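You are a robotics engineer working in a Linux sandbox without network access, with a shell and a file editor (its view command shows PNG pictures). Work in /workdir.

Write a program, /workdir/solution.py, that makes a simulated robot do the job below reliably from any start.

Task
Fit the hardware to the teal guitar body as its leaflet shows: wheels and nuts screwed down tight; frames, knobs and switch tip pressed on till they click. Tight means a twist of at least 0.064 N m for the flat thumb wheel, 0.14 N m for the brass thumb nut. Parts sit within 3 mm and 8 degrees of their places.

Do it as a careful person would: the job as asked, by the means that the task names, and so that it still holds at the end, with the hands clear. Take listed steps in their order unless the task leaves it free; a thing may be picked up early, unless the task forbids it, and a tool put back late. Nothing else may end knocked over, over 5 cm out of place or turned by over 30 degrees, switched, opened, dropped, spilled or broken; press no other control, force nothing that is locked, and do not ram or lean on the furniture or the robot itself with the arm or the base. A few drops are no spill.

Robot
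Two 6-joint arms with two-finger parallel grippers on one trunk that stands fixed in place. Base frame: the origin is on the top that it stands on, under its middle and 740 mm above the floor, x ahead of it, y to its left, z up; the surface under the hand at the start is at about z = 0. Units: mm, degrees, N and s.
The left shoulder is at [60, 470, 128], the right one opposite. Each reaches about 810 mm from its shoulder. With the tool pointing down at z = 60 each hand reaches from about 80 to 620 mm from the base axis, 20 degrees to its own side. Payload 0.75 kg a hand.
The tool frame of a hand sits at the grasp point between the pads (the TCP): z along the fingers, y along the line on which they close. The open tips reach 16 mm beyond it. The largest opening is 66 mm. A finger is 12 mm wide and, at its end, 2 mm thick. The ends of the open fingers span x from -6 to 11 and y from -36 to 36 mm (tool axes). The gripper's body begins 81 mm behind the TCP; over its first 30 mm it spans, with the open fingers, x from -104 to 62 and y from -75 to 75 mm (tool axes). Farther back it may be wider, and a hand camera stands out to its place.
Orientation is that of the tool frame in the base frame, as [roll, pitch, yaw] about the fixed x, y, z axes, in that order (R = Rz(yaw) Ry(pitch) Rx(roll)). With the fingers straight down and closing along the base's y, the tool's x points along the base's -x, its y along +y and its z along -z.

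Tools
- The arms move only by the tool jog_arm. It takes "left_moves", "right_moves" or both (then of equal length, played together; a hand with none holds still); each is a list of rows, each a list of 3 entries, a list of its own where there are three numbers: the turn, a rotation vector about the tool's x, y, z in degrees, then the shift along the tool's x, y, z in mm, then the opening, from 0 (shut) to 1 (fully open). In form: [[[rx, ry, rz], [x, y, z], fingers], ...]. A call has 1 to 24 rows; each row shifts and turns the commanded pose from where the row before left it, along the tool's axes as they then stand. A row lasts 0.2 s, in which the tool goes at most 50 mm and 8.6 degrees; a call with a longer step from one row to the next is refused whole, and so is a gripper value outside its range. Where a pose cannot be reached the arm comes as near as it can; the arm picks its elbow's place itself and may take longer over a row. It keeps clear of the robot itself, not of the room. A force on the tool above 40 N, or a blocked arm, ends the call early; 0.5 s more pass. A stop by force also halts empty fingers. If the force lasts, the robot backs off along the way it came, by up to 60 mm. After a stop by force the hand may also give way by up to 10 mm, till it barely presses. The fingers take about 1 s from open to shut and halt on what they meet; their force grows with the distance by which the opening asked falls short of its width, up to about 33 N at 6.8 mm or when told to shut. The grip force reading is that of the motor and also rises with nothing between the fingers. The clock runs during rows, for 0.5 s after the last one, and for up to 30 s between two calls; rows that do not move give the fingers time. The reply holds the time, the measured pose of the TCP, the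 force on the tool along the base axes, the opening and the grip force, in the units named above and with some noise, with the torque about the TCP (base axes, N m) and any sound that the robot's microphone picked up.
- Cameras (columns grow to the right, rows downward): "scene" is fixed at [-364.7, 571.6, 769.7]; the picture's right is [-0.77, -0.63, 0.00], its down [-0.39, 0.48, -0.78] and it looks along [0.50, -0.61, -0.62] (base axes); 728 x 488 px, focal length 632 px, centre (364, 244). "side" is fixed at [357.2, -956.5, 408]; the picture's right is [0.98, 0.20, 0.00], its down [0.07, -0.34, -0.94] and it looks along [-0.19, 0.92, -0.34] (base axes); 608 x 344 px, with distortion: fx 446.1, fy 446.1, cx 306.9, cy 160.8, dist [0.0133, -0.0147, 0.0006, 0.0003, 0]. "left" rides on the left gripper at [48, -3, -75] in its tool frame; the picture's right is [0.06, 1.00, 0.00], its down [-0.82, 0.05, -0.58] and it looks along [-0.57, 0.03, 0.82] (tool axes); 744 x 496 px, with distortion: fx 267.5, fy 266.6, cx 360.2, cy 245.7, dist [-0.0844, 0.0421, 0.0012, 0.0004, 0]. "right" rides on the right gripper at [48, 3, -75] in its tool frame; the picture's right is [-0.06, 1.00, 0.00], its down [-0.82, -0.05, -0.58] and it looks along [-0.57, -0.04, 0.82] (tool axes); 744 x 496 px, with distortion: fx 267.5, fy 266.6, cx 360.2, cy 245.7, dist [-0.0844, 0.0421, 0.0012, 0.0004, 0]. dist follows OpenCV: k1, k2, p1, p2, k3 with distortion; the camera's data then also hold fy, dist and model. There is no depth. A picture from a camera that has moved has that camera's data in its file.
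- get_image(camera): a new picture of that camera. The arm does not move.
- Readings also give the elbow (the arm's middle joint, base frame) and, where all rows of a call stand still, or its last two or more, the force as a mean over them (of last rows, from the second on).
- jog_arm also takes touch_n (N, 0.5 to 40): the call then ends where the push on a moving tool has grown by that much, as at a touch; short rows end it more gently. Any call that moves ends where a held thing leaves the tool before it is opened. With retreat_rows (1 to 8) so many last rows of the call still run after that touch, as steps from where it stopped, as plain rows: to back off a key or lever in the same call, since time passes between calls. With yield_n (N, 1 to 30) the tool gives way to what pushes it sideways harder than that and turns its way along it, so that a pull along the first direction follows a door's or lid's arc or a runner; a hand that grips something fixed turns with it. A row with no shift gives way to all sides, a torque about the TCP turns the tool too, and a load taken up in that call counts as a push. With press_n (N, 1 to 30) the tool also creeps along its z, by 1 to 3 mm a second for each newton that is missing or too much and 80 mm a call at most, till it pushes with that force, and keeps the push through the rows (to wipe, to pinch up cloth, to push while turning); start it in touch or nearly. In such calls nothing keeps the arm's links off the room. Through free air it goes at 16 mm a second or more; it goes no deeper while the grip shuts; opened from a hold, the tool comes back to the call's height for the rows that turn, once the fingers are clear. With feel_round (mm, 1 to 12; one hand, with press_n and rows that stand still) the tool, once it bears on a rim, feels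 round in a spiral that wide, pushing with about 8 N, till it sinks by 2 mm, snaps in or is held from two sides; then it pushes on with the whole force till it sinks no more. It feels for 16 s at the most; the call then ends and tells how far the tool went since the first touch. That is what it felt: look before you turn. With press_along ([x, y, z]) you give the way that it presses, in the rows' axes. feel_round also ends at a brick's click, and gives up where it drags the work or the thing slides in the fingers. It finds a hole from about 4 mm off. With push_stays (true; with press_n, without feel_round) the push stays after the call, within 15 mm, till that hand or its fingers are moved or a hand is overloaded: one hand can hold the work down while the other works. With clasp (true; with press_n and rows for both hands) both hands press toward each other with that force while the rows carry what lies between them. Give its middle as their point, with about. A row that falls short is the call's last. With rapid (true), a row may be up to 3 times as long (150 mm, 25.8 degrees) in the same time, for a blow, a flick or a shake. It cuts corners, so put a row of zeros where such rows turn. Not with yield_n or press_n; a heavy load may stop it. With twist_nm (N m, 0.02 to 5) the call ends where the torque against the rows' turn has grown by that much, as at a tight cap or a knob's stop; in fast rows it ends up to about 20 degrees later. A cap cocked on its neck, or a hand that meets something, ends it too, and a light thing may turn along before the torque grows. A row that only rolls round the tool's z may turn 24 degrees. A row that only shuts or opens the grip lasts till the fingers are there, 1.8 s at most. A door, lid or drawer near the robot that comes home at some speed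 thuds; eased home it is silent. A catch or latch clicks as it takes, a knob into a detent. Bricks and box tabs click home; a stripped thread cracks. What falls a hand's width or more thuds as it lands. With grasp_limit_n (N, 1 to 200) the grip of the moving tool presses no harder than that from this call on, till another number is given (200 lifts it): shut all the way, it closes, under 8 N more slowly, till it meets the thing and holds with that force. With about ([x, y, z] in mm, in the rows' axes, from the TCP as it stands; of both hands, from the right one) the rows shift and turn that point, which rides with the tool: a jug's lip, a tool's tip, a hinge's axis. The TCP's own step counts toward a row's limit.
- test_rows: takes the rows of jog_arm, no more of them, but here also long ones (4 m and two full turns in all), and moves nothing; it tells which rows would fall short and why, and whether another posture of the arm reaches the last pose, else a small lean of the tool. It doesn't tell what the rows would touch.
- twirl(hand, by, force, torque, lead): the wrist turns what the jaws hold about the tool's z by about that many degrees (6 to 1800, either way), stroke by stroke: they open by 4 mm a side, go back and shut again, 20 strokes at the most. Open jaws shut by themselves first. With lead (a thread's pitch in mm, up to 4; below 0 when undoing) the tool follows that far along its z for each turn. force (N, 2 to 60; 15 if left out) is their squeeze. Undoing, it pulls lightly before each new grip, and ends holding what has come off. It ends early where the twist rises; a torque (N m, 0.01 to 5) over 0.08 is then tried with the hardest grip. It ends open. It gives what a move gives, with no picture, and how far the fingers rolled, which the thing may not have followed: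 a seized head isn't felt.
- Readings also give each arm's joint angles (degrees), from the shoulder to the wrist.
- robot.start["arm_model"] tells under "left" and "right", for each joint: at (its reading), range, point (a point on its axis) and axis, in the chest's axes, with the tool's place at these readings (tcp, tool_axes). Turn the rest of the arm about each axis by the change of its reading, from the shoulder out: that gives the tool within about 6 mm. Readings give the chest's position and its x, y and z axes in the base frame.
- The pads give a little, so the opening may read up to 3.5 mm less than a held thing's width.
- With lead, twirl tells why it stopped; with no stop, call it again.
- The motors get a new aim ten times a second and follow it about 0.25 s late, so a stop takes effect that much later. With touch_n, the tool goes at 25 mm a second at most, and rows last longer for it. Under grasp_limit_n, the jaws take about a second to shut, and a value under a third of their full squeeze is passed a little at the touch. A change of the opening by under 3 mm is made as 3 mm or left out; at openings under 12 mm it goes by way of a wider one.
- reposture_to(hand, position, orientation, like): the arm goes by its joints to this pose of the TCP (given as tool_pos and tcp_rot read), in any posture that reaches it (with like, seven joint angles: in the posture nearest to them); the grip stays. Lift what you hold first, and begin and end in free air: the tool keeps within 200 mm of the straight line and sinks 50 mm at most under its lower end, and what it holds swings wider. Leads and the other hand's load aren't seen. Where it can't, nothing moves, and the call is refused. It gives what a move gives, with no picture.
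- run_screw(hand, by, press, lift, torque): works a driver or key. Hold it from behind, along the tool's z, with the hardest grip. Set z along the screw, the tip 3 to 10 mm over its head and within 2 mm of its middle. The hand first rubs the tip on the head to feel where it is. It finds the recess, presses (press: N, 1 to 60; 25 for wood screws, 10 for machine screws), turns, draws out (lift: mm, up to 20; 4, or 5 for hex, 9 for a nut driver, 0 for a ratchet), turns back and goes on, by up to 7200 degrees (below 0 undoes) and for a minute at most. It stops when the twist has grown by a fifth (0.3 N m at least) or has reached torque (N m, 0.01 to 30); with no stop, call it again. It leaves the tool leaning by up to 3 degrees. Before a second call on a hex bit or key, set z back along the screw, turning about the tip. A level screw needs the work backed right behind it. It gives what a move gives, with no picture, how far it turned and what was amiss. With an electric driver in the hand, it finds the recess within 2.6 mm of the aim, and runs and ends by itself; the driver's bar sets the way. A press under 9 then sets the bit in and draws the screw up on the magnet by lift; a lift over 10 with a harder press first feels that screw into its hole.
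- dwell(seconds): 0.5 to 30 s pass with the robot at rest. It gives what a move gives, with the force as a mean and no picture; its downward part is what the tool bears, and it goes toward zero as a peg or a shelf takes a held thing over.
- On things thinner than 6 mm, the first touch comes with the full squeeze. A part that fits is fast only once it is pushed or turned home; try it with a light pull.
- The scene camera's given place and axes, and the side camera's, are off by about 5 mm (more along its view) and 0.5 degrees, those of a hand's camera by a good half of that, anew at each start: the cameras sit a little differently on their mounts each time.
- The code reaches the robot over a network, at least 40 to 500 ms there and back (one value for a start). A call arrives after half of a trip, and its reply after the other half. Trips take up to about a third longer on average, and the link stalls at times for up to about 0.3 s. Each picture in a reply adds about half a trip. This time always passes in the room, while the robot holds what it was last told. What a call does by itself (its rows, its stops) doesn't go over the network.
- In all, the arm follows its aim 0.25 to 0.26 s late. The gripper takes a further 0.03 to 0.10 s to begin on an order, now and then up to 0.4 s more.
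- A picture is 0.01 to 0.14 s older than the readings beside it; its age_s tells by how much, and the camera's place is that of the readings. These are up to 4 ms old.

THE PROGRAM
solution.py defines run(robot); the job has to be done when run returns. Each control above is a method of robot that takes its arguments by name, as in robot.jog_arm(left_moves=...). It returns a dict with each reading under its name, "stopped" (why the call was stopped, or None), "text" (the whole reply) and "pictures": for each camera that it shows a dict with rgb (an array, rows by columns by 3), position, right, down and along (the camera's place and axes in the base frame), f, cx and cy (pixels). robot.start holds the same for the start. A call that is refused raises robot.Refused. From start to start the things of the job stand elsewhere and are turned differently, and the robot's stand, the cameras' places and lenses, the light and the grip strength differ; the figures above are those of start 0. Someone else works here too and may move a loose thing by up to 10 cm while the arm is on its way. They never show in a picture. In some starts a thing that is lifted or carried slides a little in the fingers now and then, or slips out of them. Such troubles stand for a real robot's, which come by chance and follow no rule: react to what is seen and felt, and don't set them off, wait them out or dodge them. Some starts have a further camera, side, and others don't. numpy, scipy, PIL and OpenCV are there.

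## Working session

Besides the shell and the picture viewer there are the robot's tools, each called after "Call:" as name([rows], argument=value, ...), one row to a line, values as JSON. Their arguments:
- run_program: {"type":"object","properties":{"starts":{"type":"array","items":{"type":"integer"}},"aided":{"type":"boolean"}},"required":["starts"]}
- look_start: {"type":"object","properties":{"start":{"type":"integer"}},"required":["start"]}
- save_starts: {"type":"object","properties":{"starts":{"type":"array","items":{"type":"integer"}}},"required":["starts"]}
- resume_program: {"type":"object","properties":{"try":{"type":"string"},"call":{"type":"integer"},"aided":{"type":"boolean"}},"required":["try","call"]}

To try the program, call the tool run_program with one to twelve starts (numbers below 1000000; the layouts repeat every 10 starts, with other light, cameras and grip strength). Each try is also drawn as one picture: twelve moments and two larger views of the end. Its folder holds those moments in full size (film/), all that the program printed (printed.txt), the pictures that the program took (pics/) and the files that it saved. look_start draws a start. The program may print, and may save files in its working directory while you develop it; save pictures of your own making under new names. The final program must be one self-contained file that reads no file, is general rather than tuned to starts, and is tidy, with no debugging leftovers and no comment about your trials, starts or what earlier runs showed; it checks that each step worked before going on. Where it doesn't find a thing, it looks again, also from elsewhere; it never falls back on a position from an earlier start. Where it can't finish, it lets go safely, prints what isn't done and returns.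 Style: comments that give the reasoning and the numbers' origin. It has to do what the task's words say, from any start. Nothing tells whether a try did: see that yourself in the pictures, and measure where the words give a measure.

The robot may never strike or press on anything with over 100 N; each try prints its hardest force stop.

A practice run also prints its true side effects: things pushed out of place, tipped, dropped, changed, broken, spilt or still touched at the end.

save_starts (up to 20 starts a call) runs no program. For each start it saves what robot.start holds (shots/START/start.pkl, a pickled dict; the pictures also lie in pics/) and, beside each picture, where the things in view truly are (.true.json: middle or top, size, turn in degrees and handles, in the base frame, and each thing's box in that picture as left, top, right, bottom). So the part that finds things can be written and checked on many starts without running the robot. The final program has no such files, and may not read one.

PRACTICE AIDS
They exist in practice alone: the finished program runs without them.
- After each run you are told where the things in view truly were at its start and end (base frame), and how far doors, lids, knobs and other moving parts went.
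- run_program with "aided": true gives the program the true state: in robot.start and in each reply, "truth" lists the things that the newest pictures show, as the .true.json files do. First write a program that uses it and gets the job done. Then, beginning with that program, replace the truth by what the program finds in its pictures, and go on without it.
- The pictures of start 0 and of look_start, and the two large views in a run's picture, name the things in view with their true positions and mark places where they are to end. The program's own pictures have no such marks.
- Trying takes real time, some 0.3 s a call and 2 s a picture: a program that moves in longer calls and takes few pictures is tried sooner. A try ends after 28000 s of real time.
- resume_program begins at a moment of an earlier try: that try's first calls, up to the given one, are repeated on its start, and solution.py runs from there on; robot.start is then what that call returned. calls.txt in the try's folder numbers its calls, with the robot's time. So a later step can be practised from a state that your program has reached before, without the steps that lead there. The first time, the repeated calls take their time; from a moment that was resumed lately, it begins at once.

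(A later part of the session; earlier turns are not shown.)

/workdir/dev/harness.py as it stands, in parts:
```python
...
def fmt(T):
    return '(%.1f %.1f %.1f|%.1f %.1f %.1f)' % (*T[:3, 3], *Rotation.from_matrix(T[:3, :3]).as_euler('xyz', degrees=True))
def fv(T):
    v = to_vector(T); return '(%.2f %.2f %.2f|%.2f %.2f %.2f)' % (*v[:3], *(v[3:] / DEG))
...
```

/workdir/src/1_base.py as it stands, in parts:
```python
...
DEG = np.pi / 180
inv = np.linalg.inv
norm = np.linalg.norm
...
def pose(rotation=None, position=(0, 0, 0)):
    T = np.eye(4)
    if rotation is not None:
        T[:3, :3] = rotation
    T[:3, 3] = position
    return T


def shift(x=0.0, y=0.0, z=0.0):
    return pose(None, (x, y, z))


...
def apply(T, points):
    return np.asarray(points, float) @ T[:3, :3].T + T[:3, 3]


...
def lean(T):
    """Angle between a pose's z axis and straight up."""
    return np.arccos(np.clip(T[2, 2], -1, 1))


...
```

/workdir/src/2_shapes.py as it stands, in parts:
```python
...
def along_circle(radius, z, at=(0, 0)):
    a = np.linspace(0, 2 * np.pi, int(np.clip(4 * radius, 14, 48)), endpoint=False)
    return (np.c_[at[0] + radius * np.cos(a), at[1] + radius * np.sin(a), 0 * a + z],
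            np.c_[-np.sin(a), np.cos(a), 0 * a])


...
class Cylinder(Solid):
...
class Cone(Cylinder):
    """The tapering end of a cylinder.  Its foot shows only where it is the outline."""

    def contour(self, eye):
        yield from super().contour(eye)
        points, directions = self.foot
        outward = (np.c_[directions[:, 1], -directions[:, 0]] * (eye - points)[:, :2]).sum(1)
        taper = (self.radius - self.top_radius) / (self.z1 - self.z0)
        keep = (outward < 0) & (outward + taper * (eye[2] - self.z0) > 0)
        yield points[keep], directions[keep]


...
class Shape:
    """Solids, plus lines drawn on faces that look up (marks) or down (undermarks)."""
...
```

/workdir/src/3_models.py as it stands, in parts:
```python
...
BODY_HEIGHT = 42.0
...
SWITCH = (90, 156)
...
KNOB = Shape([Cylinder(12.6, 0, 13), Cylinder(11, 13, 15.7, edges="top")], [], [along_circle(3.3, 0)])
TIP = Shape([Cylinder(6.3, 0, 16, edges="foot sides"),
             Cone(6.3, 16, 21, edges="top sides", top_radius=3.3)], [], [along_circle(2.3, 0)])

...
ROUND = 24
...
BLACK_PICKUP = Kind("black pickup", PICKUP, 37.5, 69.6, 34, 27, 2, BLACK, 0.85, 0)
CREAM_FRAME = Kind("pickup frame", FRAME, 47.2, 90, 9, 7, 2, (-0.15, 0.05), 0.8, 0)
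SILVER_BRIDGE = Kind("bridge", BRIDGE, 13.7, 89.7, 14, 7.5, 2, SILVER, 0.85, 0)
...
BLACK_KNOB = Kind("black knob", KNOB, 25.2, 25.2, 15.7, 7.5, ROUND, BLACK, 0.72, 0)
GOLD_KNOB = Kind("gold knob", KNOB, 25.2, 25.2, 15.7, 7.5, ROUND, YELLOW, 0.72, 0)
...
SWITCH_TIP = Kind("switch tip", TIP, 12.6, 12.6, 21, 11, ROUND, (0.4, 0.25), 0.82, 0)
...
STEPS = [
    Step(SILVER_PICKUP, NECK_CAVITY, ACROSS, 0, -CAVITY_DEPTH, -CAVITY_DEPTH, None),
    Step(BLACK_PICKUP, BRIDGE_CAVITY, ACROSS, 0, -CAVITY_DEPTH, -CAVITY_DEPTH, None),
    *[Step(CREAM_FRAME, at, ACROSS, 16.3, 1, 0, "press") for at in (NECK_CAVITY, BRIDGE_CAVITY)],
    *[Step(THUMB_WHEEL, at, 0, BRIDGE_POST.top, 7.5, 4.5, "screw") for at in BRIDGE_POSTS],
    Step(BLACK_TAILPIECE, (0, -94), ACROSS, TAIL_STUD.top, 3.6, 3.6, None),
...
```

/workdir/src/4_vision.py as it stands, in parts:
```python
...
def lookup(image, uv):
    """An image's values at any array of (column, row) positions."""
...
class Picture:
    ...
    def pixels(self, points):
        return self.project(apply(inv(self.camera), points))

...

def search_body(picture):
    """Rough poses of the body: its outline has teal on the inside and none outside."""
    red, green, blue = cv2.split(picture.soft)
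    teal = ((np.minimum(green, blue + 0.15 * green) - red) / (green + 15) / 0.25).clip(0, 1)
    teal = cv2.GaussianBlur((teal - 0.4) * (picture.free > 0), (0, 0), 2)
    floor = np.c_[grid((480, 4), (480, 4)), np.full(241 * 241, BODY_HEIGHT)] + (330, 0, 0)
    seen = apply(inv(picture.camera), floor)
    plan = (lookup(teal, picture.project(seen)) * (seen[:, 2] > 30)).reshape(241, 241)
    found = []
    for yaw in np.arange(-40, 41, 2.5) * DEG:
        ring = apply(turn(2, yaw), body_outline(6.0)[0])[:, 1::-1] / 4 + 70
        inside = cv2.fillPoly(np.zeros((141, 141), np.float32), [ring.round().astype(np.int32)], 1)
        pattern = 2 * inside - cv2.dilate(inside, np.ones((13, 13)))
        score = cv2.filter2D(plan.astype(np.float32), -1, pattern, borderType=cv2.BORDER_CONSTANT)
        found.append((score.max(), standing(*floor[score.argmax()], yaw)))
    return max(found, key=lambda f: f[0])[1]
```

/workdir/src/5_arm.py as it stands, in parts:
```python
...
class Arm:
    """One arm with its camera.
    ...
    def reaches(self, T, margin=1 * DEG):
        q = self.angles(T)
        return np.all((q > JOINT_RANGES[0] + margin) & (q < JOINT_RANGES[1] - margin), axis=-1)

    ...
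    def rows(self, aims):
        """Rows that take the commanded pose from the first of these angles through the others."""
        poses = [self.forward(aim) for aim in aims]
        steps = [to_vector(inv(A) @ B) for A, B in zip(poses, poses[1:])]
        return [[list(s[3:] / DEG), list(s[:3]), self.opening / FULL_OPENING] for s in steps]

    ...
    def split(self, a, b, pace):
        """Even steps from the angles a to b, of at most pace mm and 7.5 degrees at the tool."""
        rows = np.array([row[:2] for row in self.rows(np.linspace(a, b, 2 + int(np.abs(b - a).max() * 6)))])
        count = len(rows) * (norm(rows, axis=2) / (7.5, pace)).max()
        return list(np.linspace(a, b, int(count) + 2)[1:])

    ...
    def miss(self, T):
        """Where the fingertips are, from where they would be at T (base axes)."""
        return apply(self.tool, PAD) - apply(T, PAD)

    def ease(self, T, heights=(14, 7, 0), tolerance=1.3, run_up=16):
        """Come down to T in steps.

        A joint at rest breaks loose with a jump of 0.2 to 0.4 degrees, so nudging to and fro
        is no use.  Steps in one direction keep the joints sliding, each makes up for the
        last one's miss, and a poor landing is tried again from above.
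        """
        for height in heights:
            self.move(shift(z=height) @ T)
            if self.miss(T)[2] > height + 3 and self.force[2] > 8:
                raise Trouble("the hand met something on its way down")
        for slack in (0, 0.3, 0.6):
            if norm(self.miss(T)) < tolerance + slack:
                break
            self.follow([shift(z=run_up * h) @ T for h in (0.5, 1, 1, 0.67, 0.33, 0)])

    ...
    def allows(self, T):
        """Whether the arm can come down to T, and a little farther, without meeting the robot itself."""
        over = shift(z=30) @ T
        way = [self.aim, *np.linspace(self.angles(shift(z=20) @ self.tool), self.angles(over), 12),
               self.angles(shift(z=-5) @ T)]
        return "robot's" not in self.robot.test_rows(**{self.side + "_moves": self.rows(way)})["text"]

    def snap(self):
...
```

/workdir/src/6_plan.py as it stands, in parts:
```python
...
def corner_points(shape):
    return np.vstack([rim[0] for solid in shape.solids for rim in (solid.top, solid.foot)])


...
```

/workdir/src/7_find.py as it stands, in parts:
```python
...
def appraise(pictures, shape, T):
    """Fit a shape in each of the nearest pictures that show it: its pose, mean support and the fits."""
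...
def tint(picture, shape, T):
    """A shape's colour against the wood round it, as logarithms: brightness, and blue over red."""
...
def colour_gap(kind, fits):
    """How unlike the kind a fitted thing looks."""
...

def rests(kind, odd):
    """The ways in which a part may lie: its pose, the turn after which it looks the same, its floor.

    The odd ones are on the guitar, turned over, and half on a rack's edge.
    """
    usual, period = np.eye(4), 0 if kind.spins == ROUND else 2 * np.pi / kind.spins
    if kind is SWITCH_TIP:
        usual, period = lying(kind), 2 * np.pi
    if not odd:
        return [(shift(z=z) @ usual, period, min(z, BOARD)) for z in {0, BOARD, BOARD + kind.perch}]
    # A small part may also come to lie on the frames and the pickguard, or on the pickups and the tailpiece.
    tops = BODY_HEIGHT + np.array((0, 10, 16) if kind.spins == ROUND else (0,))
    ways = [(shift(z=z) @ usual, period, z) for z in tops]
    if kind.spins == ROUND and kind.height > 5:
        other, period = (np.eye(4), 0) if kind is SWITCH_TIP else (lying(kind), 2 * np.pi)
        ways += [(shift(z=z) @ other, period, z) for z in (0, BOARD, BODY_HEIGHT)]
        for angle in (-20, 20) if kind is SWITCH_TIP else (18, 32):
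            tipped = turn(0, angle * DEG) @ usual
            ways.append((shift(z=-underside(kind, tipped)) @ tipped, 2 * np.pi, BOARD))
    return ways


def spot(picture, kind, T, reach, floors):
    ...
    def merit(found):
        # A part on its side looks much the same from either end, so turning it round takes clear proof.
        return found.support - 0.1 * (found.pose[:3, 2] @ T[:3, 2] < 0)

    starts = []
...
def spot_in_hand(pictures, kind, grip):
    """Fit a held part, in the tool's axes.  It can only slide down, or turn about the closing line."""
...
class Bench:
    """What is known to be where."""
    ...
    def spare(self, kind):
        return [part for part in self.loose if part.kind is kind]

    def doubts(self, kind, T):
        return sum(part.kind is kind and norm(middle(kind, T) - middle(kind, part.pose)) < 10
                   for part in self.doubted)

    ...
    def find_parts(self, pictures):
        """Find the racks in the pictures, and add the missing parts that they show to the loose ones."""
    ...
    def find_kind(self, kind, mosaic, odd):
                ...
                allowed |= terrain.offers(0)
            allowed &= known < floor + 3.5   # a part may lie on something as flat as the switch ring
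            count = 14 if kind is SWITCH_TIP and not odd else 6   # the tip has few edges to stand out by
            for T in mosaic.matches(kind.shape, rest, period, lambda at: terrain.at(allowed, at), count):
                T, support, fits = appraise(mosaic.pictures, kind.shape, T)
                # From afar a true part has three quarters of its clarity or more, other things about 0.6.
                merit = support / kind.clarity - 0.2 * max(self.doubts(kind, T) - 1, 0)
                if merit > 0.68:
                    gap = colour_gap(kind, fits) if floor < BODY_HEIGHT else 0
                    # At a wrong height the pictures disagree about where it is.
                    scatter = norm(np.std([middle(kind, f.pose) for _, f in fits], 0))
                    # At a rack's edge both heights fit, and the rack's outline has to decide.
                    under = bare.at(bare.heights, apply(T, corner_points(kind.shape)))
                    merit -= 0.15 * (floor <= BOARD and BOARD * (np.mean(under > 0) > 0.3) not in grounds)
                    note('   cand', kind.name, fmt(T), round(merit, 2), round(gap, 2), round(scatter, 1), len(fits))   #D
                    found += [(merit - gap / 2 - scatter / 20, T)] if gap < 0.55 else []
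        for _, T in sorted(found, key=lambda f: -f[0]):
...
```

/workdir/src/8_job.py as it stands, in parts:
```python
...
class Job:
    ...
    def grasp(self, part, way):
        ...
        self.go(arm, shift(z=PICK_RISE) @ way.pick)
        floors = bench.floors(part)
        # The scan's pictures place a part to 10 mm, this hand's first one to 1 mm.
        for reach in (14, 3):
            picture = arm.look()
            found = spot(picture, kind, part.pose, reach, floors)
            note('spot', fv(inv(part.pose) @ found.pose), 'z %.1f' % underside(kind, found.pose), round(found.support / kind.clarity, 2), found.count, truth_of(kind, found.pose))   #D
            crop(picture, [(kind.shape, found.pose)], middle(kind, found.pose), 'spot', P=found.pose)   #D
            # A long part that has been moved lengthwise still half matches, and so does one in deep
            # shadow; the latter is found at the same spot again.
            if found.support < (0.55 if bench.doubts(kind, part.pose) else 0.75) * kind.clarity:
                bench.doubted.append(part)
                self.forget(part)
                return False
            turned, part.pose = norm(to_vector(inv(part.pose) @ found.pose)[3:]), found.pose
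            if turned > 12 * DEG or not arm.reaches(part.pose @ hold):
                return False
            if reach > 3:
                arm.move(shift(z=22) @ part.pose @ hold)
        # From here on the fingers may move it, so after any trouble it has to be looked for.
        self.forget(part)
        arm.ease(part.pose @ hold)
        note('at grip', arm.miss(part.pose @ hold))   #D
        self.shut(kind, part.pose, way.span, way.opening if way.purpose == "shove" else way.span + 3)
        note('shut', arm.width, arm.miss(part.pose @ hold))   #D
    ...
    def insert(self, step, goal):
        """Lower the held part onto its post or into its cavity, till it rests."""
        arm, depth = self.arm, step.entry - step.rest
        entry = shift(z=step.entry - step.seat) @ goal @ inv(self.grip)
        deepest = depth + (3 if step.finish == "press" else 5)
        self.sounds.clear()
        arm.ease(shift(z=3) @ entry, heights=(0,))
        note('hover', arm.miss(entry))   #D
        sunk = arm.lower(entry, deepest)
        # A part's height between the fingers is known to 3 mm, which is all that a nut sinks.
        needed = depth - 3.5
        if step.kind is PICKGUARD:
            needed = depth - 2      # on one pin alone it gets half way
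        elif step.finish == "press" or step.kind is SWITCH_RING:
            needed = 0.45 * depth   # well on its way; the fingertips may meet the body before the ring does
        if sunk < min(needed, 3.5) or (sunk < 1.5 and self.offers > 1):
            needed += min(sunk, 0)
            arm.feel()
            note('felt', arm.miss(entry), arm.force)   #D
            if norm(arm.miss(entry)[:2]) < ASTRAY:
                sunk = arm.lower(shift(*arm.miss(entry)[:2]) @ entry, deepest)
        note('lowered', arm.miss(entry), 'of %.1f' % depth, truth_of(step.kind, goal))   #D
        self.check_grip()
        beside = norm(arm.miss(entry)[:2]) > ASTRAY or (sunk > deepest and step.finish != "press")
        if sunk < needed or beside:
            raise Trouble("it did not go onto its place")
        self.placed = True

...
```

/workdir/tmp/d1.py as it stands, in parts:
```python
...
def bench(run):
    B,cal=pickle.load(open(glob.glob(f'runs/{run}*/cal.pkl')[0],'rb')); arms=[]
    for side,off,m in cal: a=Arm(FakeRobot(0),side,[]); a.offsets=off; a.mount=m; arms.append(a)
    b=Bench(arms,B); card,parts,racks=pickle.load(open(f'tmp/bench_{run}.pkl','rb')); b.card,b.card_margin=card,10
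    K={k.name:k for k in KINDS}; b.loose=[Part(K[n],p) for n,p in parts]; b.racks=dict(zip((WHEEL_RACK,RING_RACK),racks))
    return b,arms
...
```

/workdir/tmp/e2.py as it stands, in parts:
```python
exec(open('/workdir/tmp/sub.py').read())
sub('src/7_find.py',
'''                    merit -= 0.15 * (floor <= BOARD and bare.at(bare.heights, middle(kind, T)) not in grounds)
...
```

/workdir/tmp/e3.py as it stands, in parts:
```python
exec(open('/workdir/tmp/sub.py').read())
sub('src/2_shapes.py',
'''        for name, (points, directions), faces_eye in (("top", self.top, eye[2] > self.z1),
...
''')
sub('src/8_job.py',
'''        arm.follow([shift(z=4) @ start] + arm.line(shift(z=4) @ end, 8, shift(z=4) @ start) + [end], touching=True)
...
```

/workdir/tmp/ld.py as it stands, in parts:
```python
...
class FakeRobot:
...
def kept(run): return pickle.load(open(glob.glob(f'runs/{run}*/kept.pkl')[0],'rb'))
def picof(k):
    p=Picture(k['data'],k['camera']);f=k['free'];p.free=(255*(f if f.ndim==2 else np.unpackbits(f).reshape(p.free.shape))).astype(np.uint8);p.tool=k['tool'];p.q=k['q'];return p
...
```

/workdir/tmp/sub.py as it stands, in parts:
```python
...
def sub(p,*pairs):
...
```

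```bash
cd /workdir && cp -r src old/src_ctx10 && cat > tmp/e1.py <<'E'
exec(open('/workdir/tmp/sub.py').read())
sub('src/2_shapes.py',
'''    """The tapering end of a cylinder.  Its foot shows only where it is the outline."""''',
'''    """The tapering end of a cylinder.  Its foot shows where it is the outline, and all round from above."""''',
'''        keep = (outward < 0) & (outward + taper * (eye[2] - self.z0) > 0)
''',
'''        from_above = norm(eye[:2]) < 0.65 * (eye[2] - self.z0)
        keep = ((outward < 0) | from_above) & (outward + taper * (eye[2] - self.z0) > 0)
''')
sub('src/3_models.py',
'''TIP = Shape([Cylinder(6.3, 0, 16, edges="foot sides"),
             Cone(6.3, 16, 21, edges="top sides", top_radius=3.3)], [], [along_circle(2.3, 0)])''',
'''TIP = Shape([Cylinder(6.3, 0, 16.5, edges="foot sides"),
             Cone(6.3, 16.5, 21, edges="top sides", top_radius=3.55)], [], [along_circle(2.3, 0)])''',
'FRAME, 47.2, 90, 9, 7, 2,','FRAME, 47.2, 90, 9, 8.5, 2,')
sub('src/5_arm.py',
'''        return "robot's" not in self.robot.test_rows(**{self.side + "_moves": self.rows(way)})["text"]
''',
'''        text = self.robot.test_rows(**{self.side + "_moves": self.rows(way)})["text"]
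        # The first rows only tell how close to the robot the hand is now.
        short = re.findall(r"\\d+", text.split("(")[0])
        return "robot's" not in text or max(map(int, short), default=len(way)) < 4
''',
'''    def ease(self, T, heights=(14, 7, 0), tolerance=1.3, run_up=16):''',
'''    def ease(self, T, heights=(14, 7, 0), tolerance=(1.3, 1.3, 1.3), run_up=16):''',
'''        for slack in (0, 0.3, 0.6):
            if norm(self.miss(T)) < tolerance + slack:
''',
'''        for slack in (1, 1.25, 1.5):
            if norm(self.miss(T) / tolerance) < slack:
''')
sub('src/7_find.py',
'''        # A part on its side looks much the same from either end, so turning it round takes clear proof.
        return found.support - 0.1 * (found.pose[:3, 2] @ T[:3, 2] < 0)
''',
'''        # A part on its side looks much the same from either end, so turning it takes clear proof.
        return found.support - 0.1 * (found.pose[:3, 2] @ T[:3, 2] < np.cos(35 * DEG))
''',
'''    # A small part may also come to lie on the frames and the pickguard, or on the pickups and the tailpiece.
    tops = BODY_HEIGHT + np.array((0, 10, 16) if kind.spins == ROUND else (0,))
''',
'''    # A small part that does not roll may also come to lie on the frames and the pickguard, or on
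    # the pickups and the tailpiece.
    tops = BODY_HEIGHT + np.array((0, 10, 16) if period == 0 else (0,))
''',
'''def rests(kind, odd):''',
'''def teal_share(kind, fits):
    """How much of a fitted thing is the guitar's lacquer, seen between things that stand on it."""
    rims = corner_points(kind.shape)
    inner = rims + 0.25 * (rims.mean(0) - rims)
    rgb = np.vstack([lookup(picture.fine, picture.pixels(apply(f.pose, inner))) for picture, f in fits])
    return np.mean(tealness(*rgb.T) > 0.8)


def rests(kind, odd):''',
'''gap = colour_gap(kind, fits) if floor < BODY_HEIGHT else 0''',
'''gap = colour_gap(kind, fits) if floor < BODY_HEIGHT else 1.5 * teal_share(kind, fits)''')
sub('src/4_vision.py',
'''def search_body(picture):
    """Rough poses of the body: its outline has teal on the inside and none outside."""
    red, green, blue = cv2.split(picture.soft)
    teal = ((np.minimum(green, blue + 0.15 * green) - red) / (green + 15) / 0.25).clip(0, 1)
    teal = cv2.GaussianBlur((teal - 0.4) * (picture.free > 0), (0, 0), 2)
''',
'''def tealness(red, green, blue):
    """1 for the body's lacquer, 0 for wood, steel and all else."""
    return ((np.minimum(green, blue + 0.15 * green) - red) / (green + 15) / 0.25).clip(0, 1)


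def search_body(picture):
    """The body's rough pose: its outline has teal on the inside and none outside."""
    teal = cv2.GaussianBlur((tealness(*cv2.split(picture.soft)) - 0.4) * (picture.free > 0), (0, 0), 2)
''')
sub('src/8_job.py',
("            # A long part that has been moved lengthwise","                bench.doubted.append(part)"),
'''            # A long part that has been moved lengthwise still half matches, and so does one in deep
            # shadow; the latter is found at the same spot again.  A circle matches a third at most.
            circle = kind.spins == ROUND and lean(found.pose) < 8 * DEG
            if found.support < (0.52 if circle or bench.doubts(kind, part.pose) else 0.75) * kind.clarity:
''',
'''            if turned > 12 * DEG or not arm.reaches(part.pose @ hold):
''','''            if turned > 12 * DEG or not (arm.reaches(part.pose @ hold) and arm.allows(part.pose @ hold)):
''',
"needed = 0.45 * depth ","needed = 0.4 * depth  ",
"arm.ease(shift(z=3) @ entry, heights=(0,))","arm.ease(shift(z=3) @ entry, heights=(0,), tolerance=(0.9, 0.9, 2.5))")
E
python3 tmp/e1.py && cat > tmp/t31.py <<'E'
exec(open('/workdir/tmp/ld.py').read())
# in-hand fits of the tip
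for d in sorted(glob.glob('runs/026*')):
    B,cal=pickle.load(open(d+'/cal.pkl','rb')); mounts={s:m for s,o,m in cal}
    for k in kept(d[5:]):
        if k['tag']=='align' and norm((inv(k['B'])@k['P'])[:2,3]-SWITCH)<12 and (inv(k['B'])@k['P'])[2,3]>22 and k['n']>850:
            p=picof(k); p.arm=type('A',(),dict(mount=inv(p.tool)@p.camera))
            r=[spot_in_hand([p]*n,SWITCH_TIP,k['G']) for n in (1,3)]
            print(d[-7:],k['n'],'old',fv(inv(k['G'])@inv(p.tool)@k['P'])[:18],*[fv(inv(k['G'])@f.pose)[:18]+' %.2f'%f.support for f in r])
E
python3 tmp/t31.py
```

```text
start64 915 old (0.00 0.00 -0.00|0 (-0.02 0.11 -0.83| 0.89 (0.01 0.19 -1.33|- 0.89
start64 919 old (0.04 0.08 -0.28|- (-0.01 0.21 -0.93| 0.93 (0.01 0.31 -1.45|0 0.93
start80 1092 old (0.02 0.25 0.56|0. (-0.03 0.32 -0.03| 0.66 (-0.02 0.39 -0.49| 0.62
start80 1096 old (0.00 0.00 -0.00|0 (0.01 0.01 -0.13|- 0.79 (0.02 0.02 -0.29|- 0.79
start81 962 old (-0.00 -0.14 1.11| (-0.05 -0.09 0.34| 0.84 (-0.07 -0.10 0.47| 0.84
start81 966 old (0.05 -0.10 1.02|0 (-0.02 0.04 -0.46| 0.80 (-0.04 0.07 -0.76| 0.80
start82 1098 old (-0.02 0.19 0.62|0 (-0.02 0.19 0.40|0 0.97 (-0.05 0.17 0.77|1 0.97
start82 1102 old (-0.00 0.07 1.56|1 (-0.00 0.27 0.32|1 1.00 (-0.02 0.26 0.62|1 1.00
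start83 931 old (0.01 0.10 -0.07|0 (-0.00 0.14 -0.33| 0.72 (0.01 0.22 -0.83|- 0.70
start83 935 old (0.03 -0.08 1.40|0 (-0.01 0.11 0.06|0 0.77 (-0.02 0.12 0.05|0 0.77
start87 973 old (-0.02 -0.10 0.28| (-0.06 -0.09 0.26| 0.83 (-0.08 -0.12 0.39| 0.80
start87 977 old (0.00 0.00 -0.00|- (-0.03 -0.01 -0.32 0.77 (-0.05 0.03 -0.63| 0.77
start87 988 old (-0.00 -0.22 0.86| (-0.04 -0.16 -0.08 0.79 (-0.07 -0.16 -0.33 0.83
start87 992 old (0.02 -0.31 1.39|- (-0.02 -0.15 -0.11 0.76 (-0.04 -0.14 -0.37 0.73
start87 1004 old (0.02 0.12 0.18|-0 (-0.02 0.21 -0.58| 0.83 (-0.04 0.27 -0.93| 0.83
start87 1008 old (0.01 0.07 0.52|-0 (-0.01 0.21 -0.55| 0.93 (-0.02 0.26 -0.90| 0.93
start89 1495 old (-0.00 -0.00 0.00| (-0.00 0.12 -0.93| 0.71 (-0.06 0.68 -4.92| 0.86
start89 1499 old (0.04 0.11 -0.76|- (-0.00 0.12 -0.98| 0.75 (0.00 0.26 -2.02|- 0.79
```

```bash
cd /workdir && cat > tmp/t32.py <<'E'
exec(open('/workdir/tmp/ld.py').read())
import itertools
# replay the tip's seeks of run 026
for run in sys.argv[1:]:
    d=glob.glob(f'runs/{run}*')[0]
    B,cal=pickle.load(open(d+'/cal.pkl','rb')); n=int(d.split('start')[1])
    arms=[Arm(FakeRobot(n%20),s,[]) for s in ('right','left')]
    K=[k for k in kept(run) if k['tag']=='seek' and k['n']>780]
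    for nn,ks in itertools.groupby(K,key=lambda k:k['n']):
        bench=Bench(arms,B); bench.done=STEPS[:12]
        for kind in (BLACK_KNOB,GOLD_KNOB): bench.missing=lambda kind,b=bench:(1-len(b.spare(kind)) if kind is SWITCH_TIP else 0)
        P=[picof(k) for k in ks]
        if len(P)>12 and 'all' not in os.environ.get('O',''): continue
        out=[]; note=lambda *a: out.append(' '.join(map(str,a[2:]))) if 'cand' in a[0] else None
        bench.find_parts(P); print(run,nn,len(P),[fmt(p.pose) for p in bench.loose],out)
E
python3 tmp/t32.py 026_start64 026_start75 026_start80 026_start81 026_start82 026_start87 026_start89 2>&1 | cut -c1-330
```

```text
026_start64 861 5 [] []
026_start64 876 5 ['(507.7 -421.9 -0.1|-0.0 -0.0 -0.0)'] ['(507.7 -421.9 -0.1|-0.0 -0.0 -0.0) 0.89 0.39 1.2 4', '(508.3 -421.8 5.9|0.0 0.0 0.0) 0.81 0.42 3.2 4']
026_start64 1039 5 [] []
026_start64 1053 4 [] ['(256.1 -175.9 48.3|90.0 0.0 0.7) 0.71 0.24 0.0 1']
026_start75 974 5 [] []
026_start75 989 5 [] ['(387.4 112.4 6.2|89.9 0.0 -17.6) 0.62 3.66 0.0 1', '(269.7 301.5 -0.0|-0.0 -0.0 -0.0) 0.81 1.42 0.7 4', '(429.5 188.4 6.0|-0.1 -0.0 0.1) 0.79 1.63 0.0 1', '(432.0 231.4 6.0|70.0 0.0 98.6) 0.69 1.69 1.4 2']
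026_start75 1009 5 [] ['(266.8 310.5 6.4|90.0 0.0 10.0) 0.94 1.67 0.0 1', '(268.7 299.0 -0.1|0.2 0.2 -0.0) 1.08 1.38 0.0 1']
026_start75 1029 5 [] ['(213.8 -361.4 6.3|90.0 -0.0 60.1) 0.71 5.34 0.0 1', '(231.6 -371.7 6.3|90.0 0.0 -121.3) 0.69 5.49 0.0 1', '(215.5 -354.8 12.3|90.0 -0.0 60.6) 0.71 5.36 0.0 1', '(232.7 -371.2 11.4|109.9 0.0 -122.8) 0.77 5.53 0.0 1']
026_start75 1044 5 [] []
026_start75 1159 5 [] ['(144.8 -278.5 6.3|90.0 0.0 60.0) 0.71 5.46 0.0 1', '(148.1 -273.2 12.3|90.0 0.0 60.1) 0.75 5.47 0.0 1']
026_start75 1174 5 ['(348.0 62.9 48.2|89.9 0.0 179.3)'] ['(348.0 62.9 48.2|89.9 0.0 179.3) 0.7 0.51 1.6 2']
026_start75 1300 5 [] ['(457.5 185.0 6.2|90.0 0.0 -89.9) 0.57 2.82 1.3 3', '(431.5 217.2 6.0|69.9 -0.0 69.3) 0.71 1.96 0.5 4', '(486.7 100.7 6.0|70.0 0.0 -107.5) 0.74 4.68 4.9 3']
026_start75 1323 5 [] ['(343.2 -118.2 48.2|90.0 -0.0 -79.4) 0.75 0.06 1.2 2', '(345.7 -121.4 48.4|89.9 -0.0 88.9) 0.99 0.0 0.0 1']
026_start75 1342 5 [] ['(214.3 -353.5 12.3|90.0 -0.0 60.2) 0.71 5.31 0.0 1', '(215.5 -354.9 12.1|90.0 0.0 61.5) 0.75 5.32 0.0 1']
026_start75 1357 5 [] []
026_start75 1482 5 [] []
026_start75 1513 5 [] []
026_start80 922 5 ['(450.0 -420.2 -0.1|-0.0 -0.0 0.0)'] ['(519.1 -283.7 6.3|90.0 0.0 -121.1) 0.7 2.24 0.9 3', '(450.0 -420.2 -0.1|-0.0 -0.0 0.0) 0.78 0.02 0.1 4', '(449.5 -419.7 5.9|-0.0 -0.1 -0.0) 0.73 0.05 1.1 4']
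026_start80 937 5 ['(450.1 -420.2 -0.0|-0.0 -0.0 -0.0)'] ['(254.7 -264.4 6.3|90.0 -0.0 -62.6) 0.73 6.0 0.0 1', '(450.1 -420.2 -0.0|-0.0 -0.0 -0.0) 0.94 0.17 0.5 4', '(447.8 -419.5 5.9|-0.0 -0.1 -0.0) 0.91 0.22 2.6 4']
026_start80 978 5 [] []
026_start80 996 5 [] ['(148.0 1.0 -0.0|-0.0 0.1 -0.0) 0.96 1.39 0.0 1', '(149.6 1.4 5.9|-0.1 0.2 0.0) 0.9 1.43 0.0 1']
026_start80 1019 5 [] []
026_start80 1062 5 ['(362.2 -121.7 48.2|90.0 -0.0 -91.5)'] ['(362.2 -121.7 48.2|90.0 -0.0 -91.5) 0.72 0.0 2.1 2']
026_start80 1077 5 [] []
026_start81 933 5 [] []
026_start81 948 5 ['(-14.6 -76.4 12.4|90.0 -0.0 -166.9)'] ['(-14.6 -76.4 12.4|90.0 -0.0 -166.9) 0.76 0.08 0.0 1']
026_start82 869 5 [] []
026_start82 887 5 [] ['(487.2 99.3 6.4|90.0 -0.0 -64.0) 0.69 3.71 3.6 3', '(148.7 2.0 -0.0|0.0 0.0 0.0) 1.0 1.4 0.0 1', '(150.3 2.5 5.9|-0.0 0.2 -0.0) 0.97 1.39 0.0 1']
026_start82 917 5 [] ['(486.6 98.8 6.2|90.0 0.0 -64.2) 0.73 3.34 3.2 3', '(471.2 93.2 0.2|-0.0 -0.0 -0.1) 0.69 2.88 2.9 3']
026_start82 946 5 [] ['(483.0 97.4 6.4|90.0 0.0 -120.9) 0.54 4.9 4.4 3', '(344.3 -114.5 48.3|90.0 -0.0 -81.1) 0.68 0.0 0.7 2', '(148.5 2.2 -0.1|0.1 0.1 -0.0) 0.94 1.35 0.0 1', '(150.3 1.7 5.9|0.1 0.3 -0.0) 0.84 1.34 0.0 1']
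026_start82 970 5 [] ['(479.2 103.7 12.3|90.0 0.0 -63.9) 0.7 4.81 2.3 3', '(344.5 -115.7 48.2|90.1 -0.0 -82.2) 0.71 0.03 0.2 2', '(148.5 2.0 -0.0|0.1 0.0 -0.0) 1.05 1.38 0.0 1', '(463.0 110.5 0.0|0.0 0.0 -0.1) 0.53 5.37 3.6 3', '(150.3 1.9 5.8|0.1 0.2 0.0) 0.96 1.35 0.0 1', '(483.3 114.3 5.9|70.0 -0.0 -65.0) 0.74 3.77 7.5 3']
026_start82 991 5 [] ['(464.3 105.3 6.2|0.0 -0.0 -0.4) 0.7 4.7 4.8 3']
026_start82 1013 5 [] ['(344.2 -115.9 48.3|90.1 -0.0 -81.6) 0.71 0.0 0.8 2', '(148.7 2.1 -0.0|0.1 0.0 0.0) 1.06 1.38 0.0 1', '(150.7 2.0 5.9|0.0 0.2 -0.0) 0.94 1.36 0.0 1', '(156.0 1.8 5.9|70.0 0.0 -92.7) 0.81 1.76 0.0 1']
026_start82 1042 5 [] ['(480.8 104.1 12.3|90.0 0.0 -91.4) 0.74 4.88 5.5 3']
026_start82 1071 5 [] []
026_start82 1086 5 ['(148.8 2.0 -0.0|0.2 -0.1 0.0)'] ['(148.8 2.0 -0.0|0.2 -0.1 0.0) 0.8 0.32 0.0 1', '(149.0 2.8 6.0|0.1 -0.1 0.0) 0.75 0.3 0.0 1']
026_start87 940 5 ['(151.0 58.6 -0.0|-0.0 -0.1 -0.0)'] ['(151.0 58.6 -0.0|-0.0 -0.1 -0.0) 0.7 0.24 0.2 4']
026_start87 960 5 ['(150.8 58.6 -0.1|0.1 0.0 0.0)'] ['(318.2 -114.0 48.2|90.0 0.0 90.2) 0.85 0.0 1.3 2', '(150.8 58.6 -0.1|0.1 0.0 0.0) 1.03 0.21 0.0 1', '(152.6 57.1 5.9|0.2 0.1 -0.0) 0.97 0.18 0.0 1']
026_start89 1228 5 [] ['(461.4 95.4 0.2|0.0 -0.0 -0.3) 0.55 3.67 2.1 3']
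026_start89 1243 5 ['(518.7 185.2 6.4|90.0 -0.0 -2.4)'] ['(518.7 185.2 6.4|90.0 -0.0 -2.4) 0.7 0.15 1.9 4']
026_start89 1260 5 [] []
026_start89 1276 5 [] []
026_start89 1403 5 ['(154.7 -329.6 6.2|90.0 0.0 103.6)'] ['(154.7 -329.6 6.2|90.0 0.0 103.6) 0.79 0.25 0.5 4']
026_start89 1443 5 ['(507.9 -419.8 -0.0|0.0 -0.0 -0.0)'] ['(507.9 -419.8 -0.0|0.0 -0.0 -0.0) 0.68 0.07 0.4 4']
026_start89 1458 5 ['(508.4 -419.4 -0.0|-0.0 -0.0 -0.0)'] ['(266.2 -297.9 6.3|90.0 -0.0 -62.2) 0.69 5.49 0.0 1', '(310.9 -277.8 12.3|90.0 -0.0 -61.8) 0.71 5.36 0.0 1', '(266.9 -299.9 12.2|90.0 -0.0 -47.3) 0.69 5.65 0.0 1', '(508.4 -419.4 -0.0|-0.0 -0.0 -0.0) 0.83 0.42 0.7 4', '(508.2 -418.2 5.9|-0.1 -0.0 0.0) 0.76 0.44 3.1 4']
026_start89 1534 5 [] ['(293.9 -285.6 12.3|90.0 -0.0 104.1) 0.69 5.38 0.0 1', '(312.8 -277.8 12.4|90.0 0.0 -61.9) 0.71 5.6 0.0 1']
026_start89 1582 5 [] ['(293.9 -279.5 12.3|90.0 -0.0 179.2) 0.77 3.74 3.6 4']
026_start89 1602 5 [] ['(299.7 -279.8 6.3|90.0 -0.0 179.1) 0.75 3.83 2.8 4', '(302.9 -259.0 6.2|90.0 0.0 -16.7) 0.72 4.8 2.9 4', '(295.7 -258.3 12.3|90.0 -0.0 -0.3) 0.73 3.78 3.6 4', '(294.8 -279.8 12.2|90.0 -0.0 179.1) 0.76 3.78 2.5 4']
```

```bash
cd /workdir && cat > tmp/t33.py <<'E'
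exec(open('/workdir/tmp/ld.py').read())
import itertools
for run,at in (('026_start64',(507.7,-421.9)),('026_start75',(269.7,301)),('026_start80',(450,-420.2)),('026_start80',(148.5,1)),('026_start81',(149.3,57.6)),('026_start82',(148.7,2)),('026_start87',(150.8,58.6)),('026_start89',(508.4,-419.4))):
    K=[k for k in kept(run) if k['tag']=='seek' and k['n']>780]
    c=0
    for nn,ks in itertools.groupby(K,key=lambda k:k['n']):
        P=[picof(k) for k in ks]
        T,s,fits=appraise(P,TIP,shift(*at,0))
        if fits and s>.5 and c<3:
            c+=1; print(run,nn,'%.2f'%(s/.82),[np.round(tint(p,TIP,f.pose),2).tolist() for p,f in fits])
E
python3 tmp/t33.py
```

```text
026_start64 861 0.65 [[0.029999999329447746, 0.17000000178813934], [0.3100000023841858, 0.20999999344348907], [0.3199999928474426, 0.23999999463558197], [0.20999999344348907, 0.23000000417232513]]
026_start64 876 0.89 [[0.3100000023841858, 0.2199999988079071], [-0.15000000596046448, 0.09000000357627869], [-0.07000000029802322, 0.15000000596046448], [-0.3100000023841858, 0.07000000029802322]]
026_start75 974 0.68 [[0.4699999988079071, 0.10000000149011612], [0.23000000417232513, 0.14000000059604645], [0.15000000596046448, 0.12999999523162842], [0.009999999776482582, 0.07000000029802322]]
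026_start75 989 0.81 [[0.05000000074505806, 0.11999999731779099], [0.05000000074505806, 0.07000000029802322], [-0.2199999988079071, 0.10000000149011612], [0.10000000149011612, 0.2199999988079071]]
026_start75 1009 1.08 [[0.03999999910593033, 0.11999999731779099]]
026_start80 922 0.78 [[0.10999999940395355, 0.18000000715255737], [0.3100000023841858, 0.23999999463558197], [0.23000000417232513, 0.25], [0.38999998569488525, 0.23999999463558197]]
026_start80 937 0.93 [[0.3100000023841858, 0.25], [-0.05999999865889549, 0.14000000059604645], [-0.3100000023841858, 0.09000000357627869], [0.4699999988079071, 0.3100000023841858]]
026_start80 978 0.63 [[0.28999999165534973, 0.17000000178813934], [0.28999999165534973, 0.1899999976158142], [0.18000000715255737, 0.17000000178813934], [0.20999999344348907, 0.1899999976158142]]
026_start80 996 0.94 [[0.07000000029802322, 0.11999999731779099]]
026_start81 948 0.83 [[0.6800000071525574, 0.15000000596046448], [0.27000001072883606, 0.18000000715255737], [0.20000000298023224, 0.20000000298023224], [0.10999999940395355, 0.17000000178813934]]
026_start82 869 0.67 [[0.20999999344348907, 0.14000000059604645], [0.2199999988079071, 0.18000000715255737], [0.20000000298023224, 0.1599999964237213], [0.23000000417232513, 0.18000000715255737]]
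026_start82 887 1.00 [[0.10000000149011612, 0.11999999731779099]]
026_start82 946 0.94 [[0.11999999731779099, 0.12999999523162842]]
026_start87 940 0.70 [[0.1899999976158142, 0.17000000178813934], [0.23999999463558197, 0.1599999964237213], [1.0299999713897705, 0.27000001072883606], [0.009999999776482582, 0.17000000178813934]]
026_start87 960 1.03 [[0.1899999976158142, 0.18000000715255737]]
026_start89 1443 0.68 [[0.07999999821186066, 0.15000000596046448], [0.28999999165534973, 0.23000000417232513], [0.23000000417232513, 0.23000000417232513], [0.33000001311302185, 0.23000000417232513]]
026_start89 1458 0.83 [[0.25999999046325684, 0.2199999988079071], [-0.10000000149011612, 0.11999999731779099], [-0.17000000178813934, 0.10000000149011612], [-0.3400000035762787, 0.07999999821186066]]
```

```bash
cd /workdir; ls; cat mk.sh; wc -l src/*
```

```text
__pycache__
dev
mk.sh
old
pics
runs
shots
solution.py
src
start0
tmp
#!/bin/bash
# usage: mk.sh [dev script]  -> builds solution.py (without a script: the final file, with the #D lines stripped)
cd /workdir
if [ -z "$1" ]; then cat src/[0-9]*.py | grep -v '#D$' > solution.py; else cat src/[0-9]*.py dev/harness.py "$@" > solution.py; fi
python3 -m py_compile solution.py && wc -l solution.py
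    74 src/1_base.py
   157 src/2_shapes.py
   155 src/3_models.py
   285 src/4_vision.py
   353 src/5_arm.py
   324 src/6_plan.py
   404 src/7_find.py
   580 src/8_job.py
  2332 total
```

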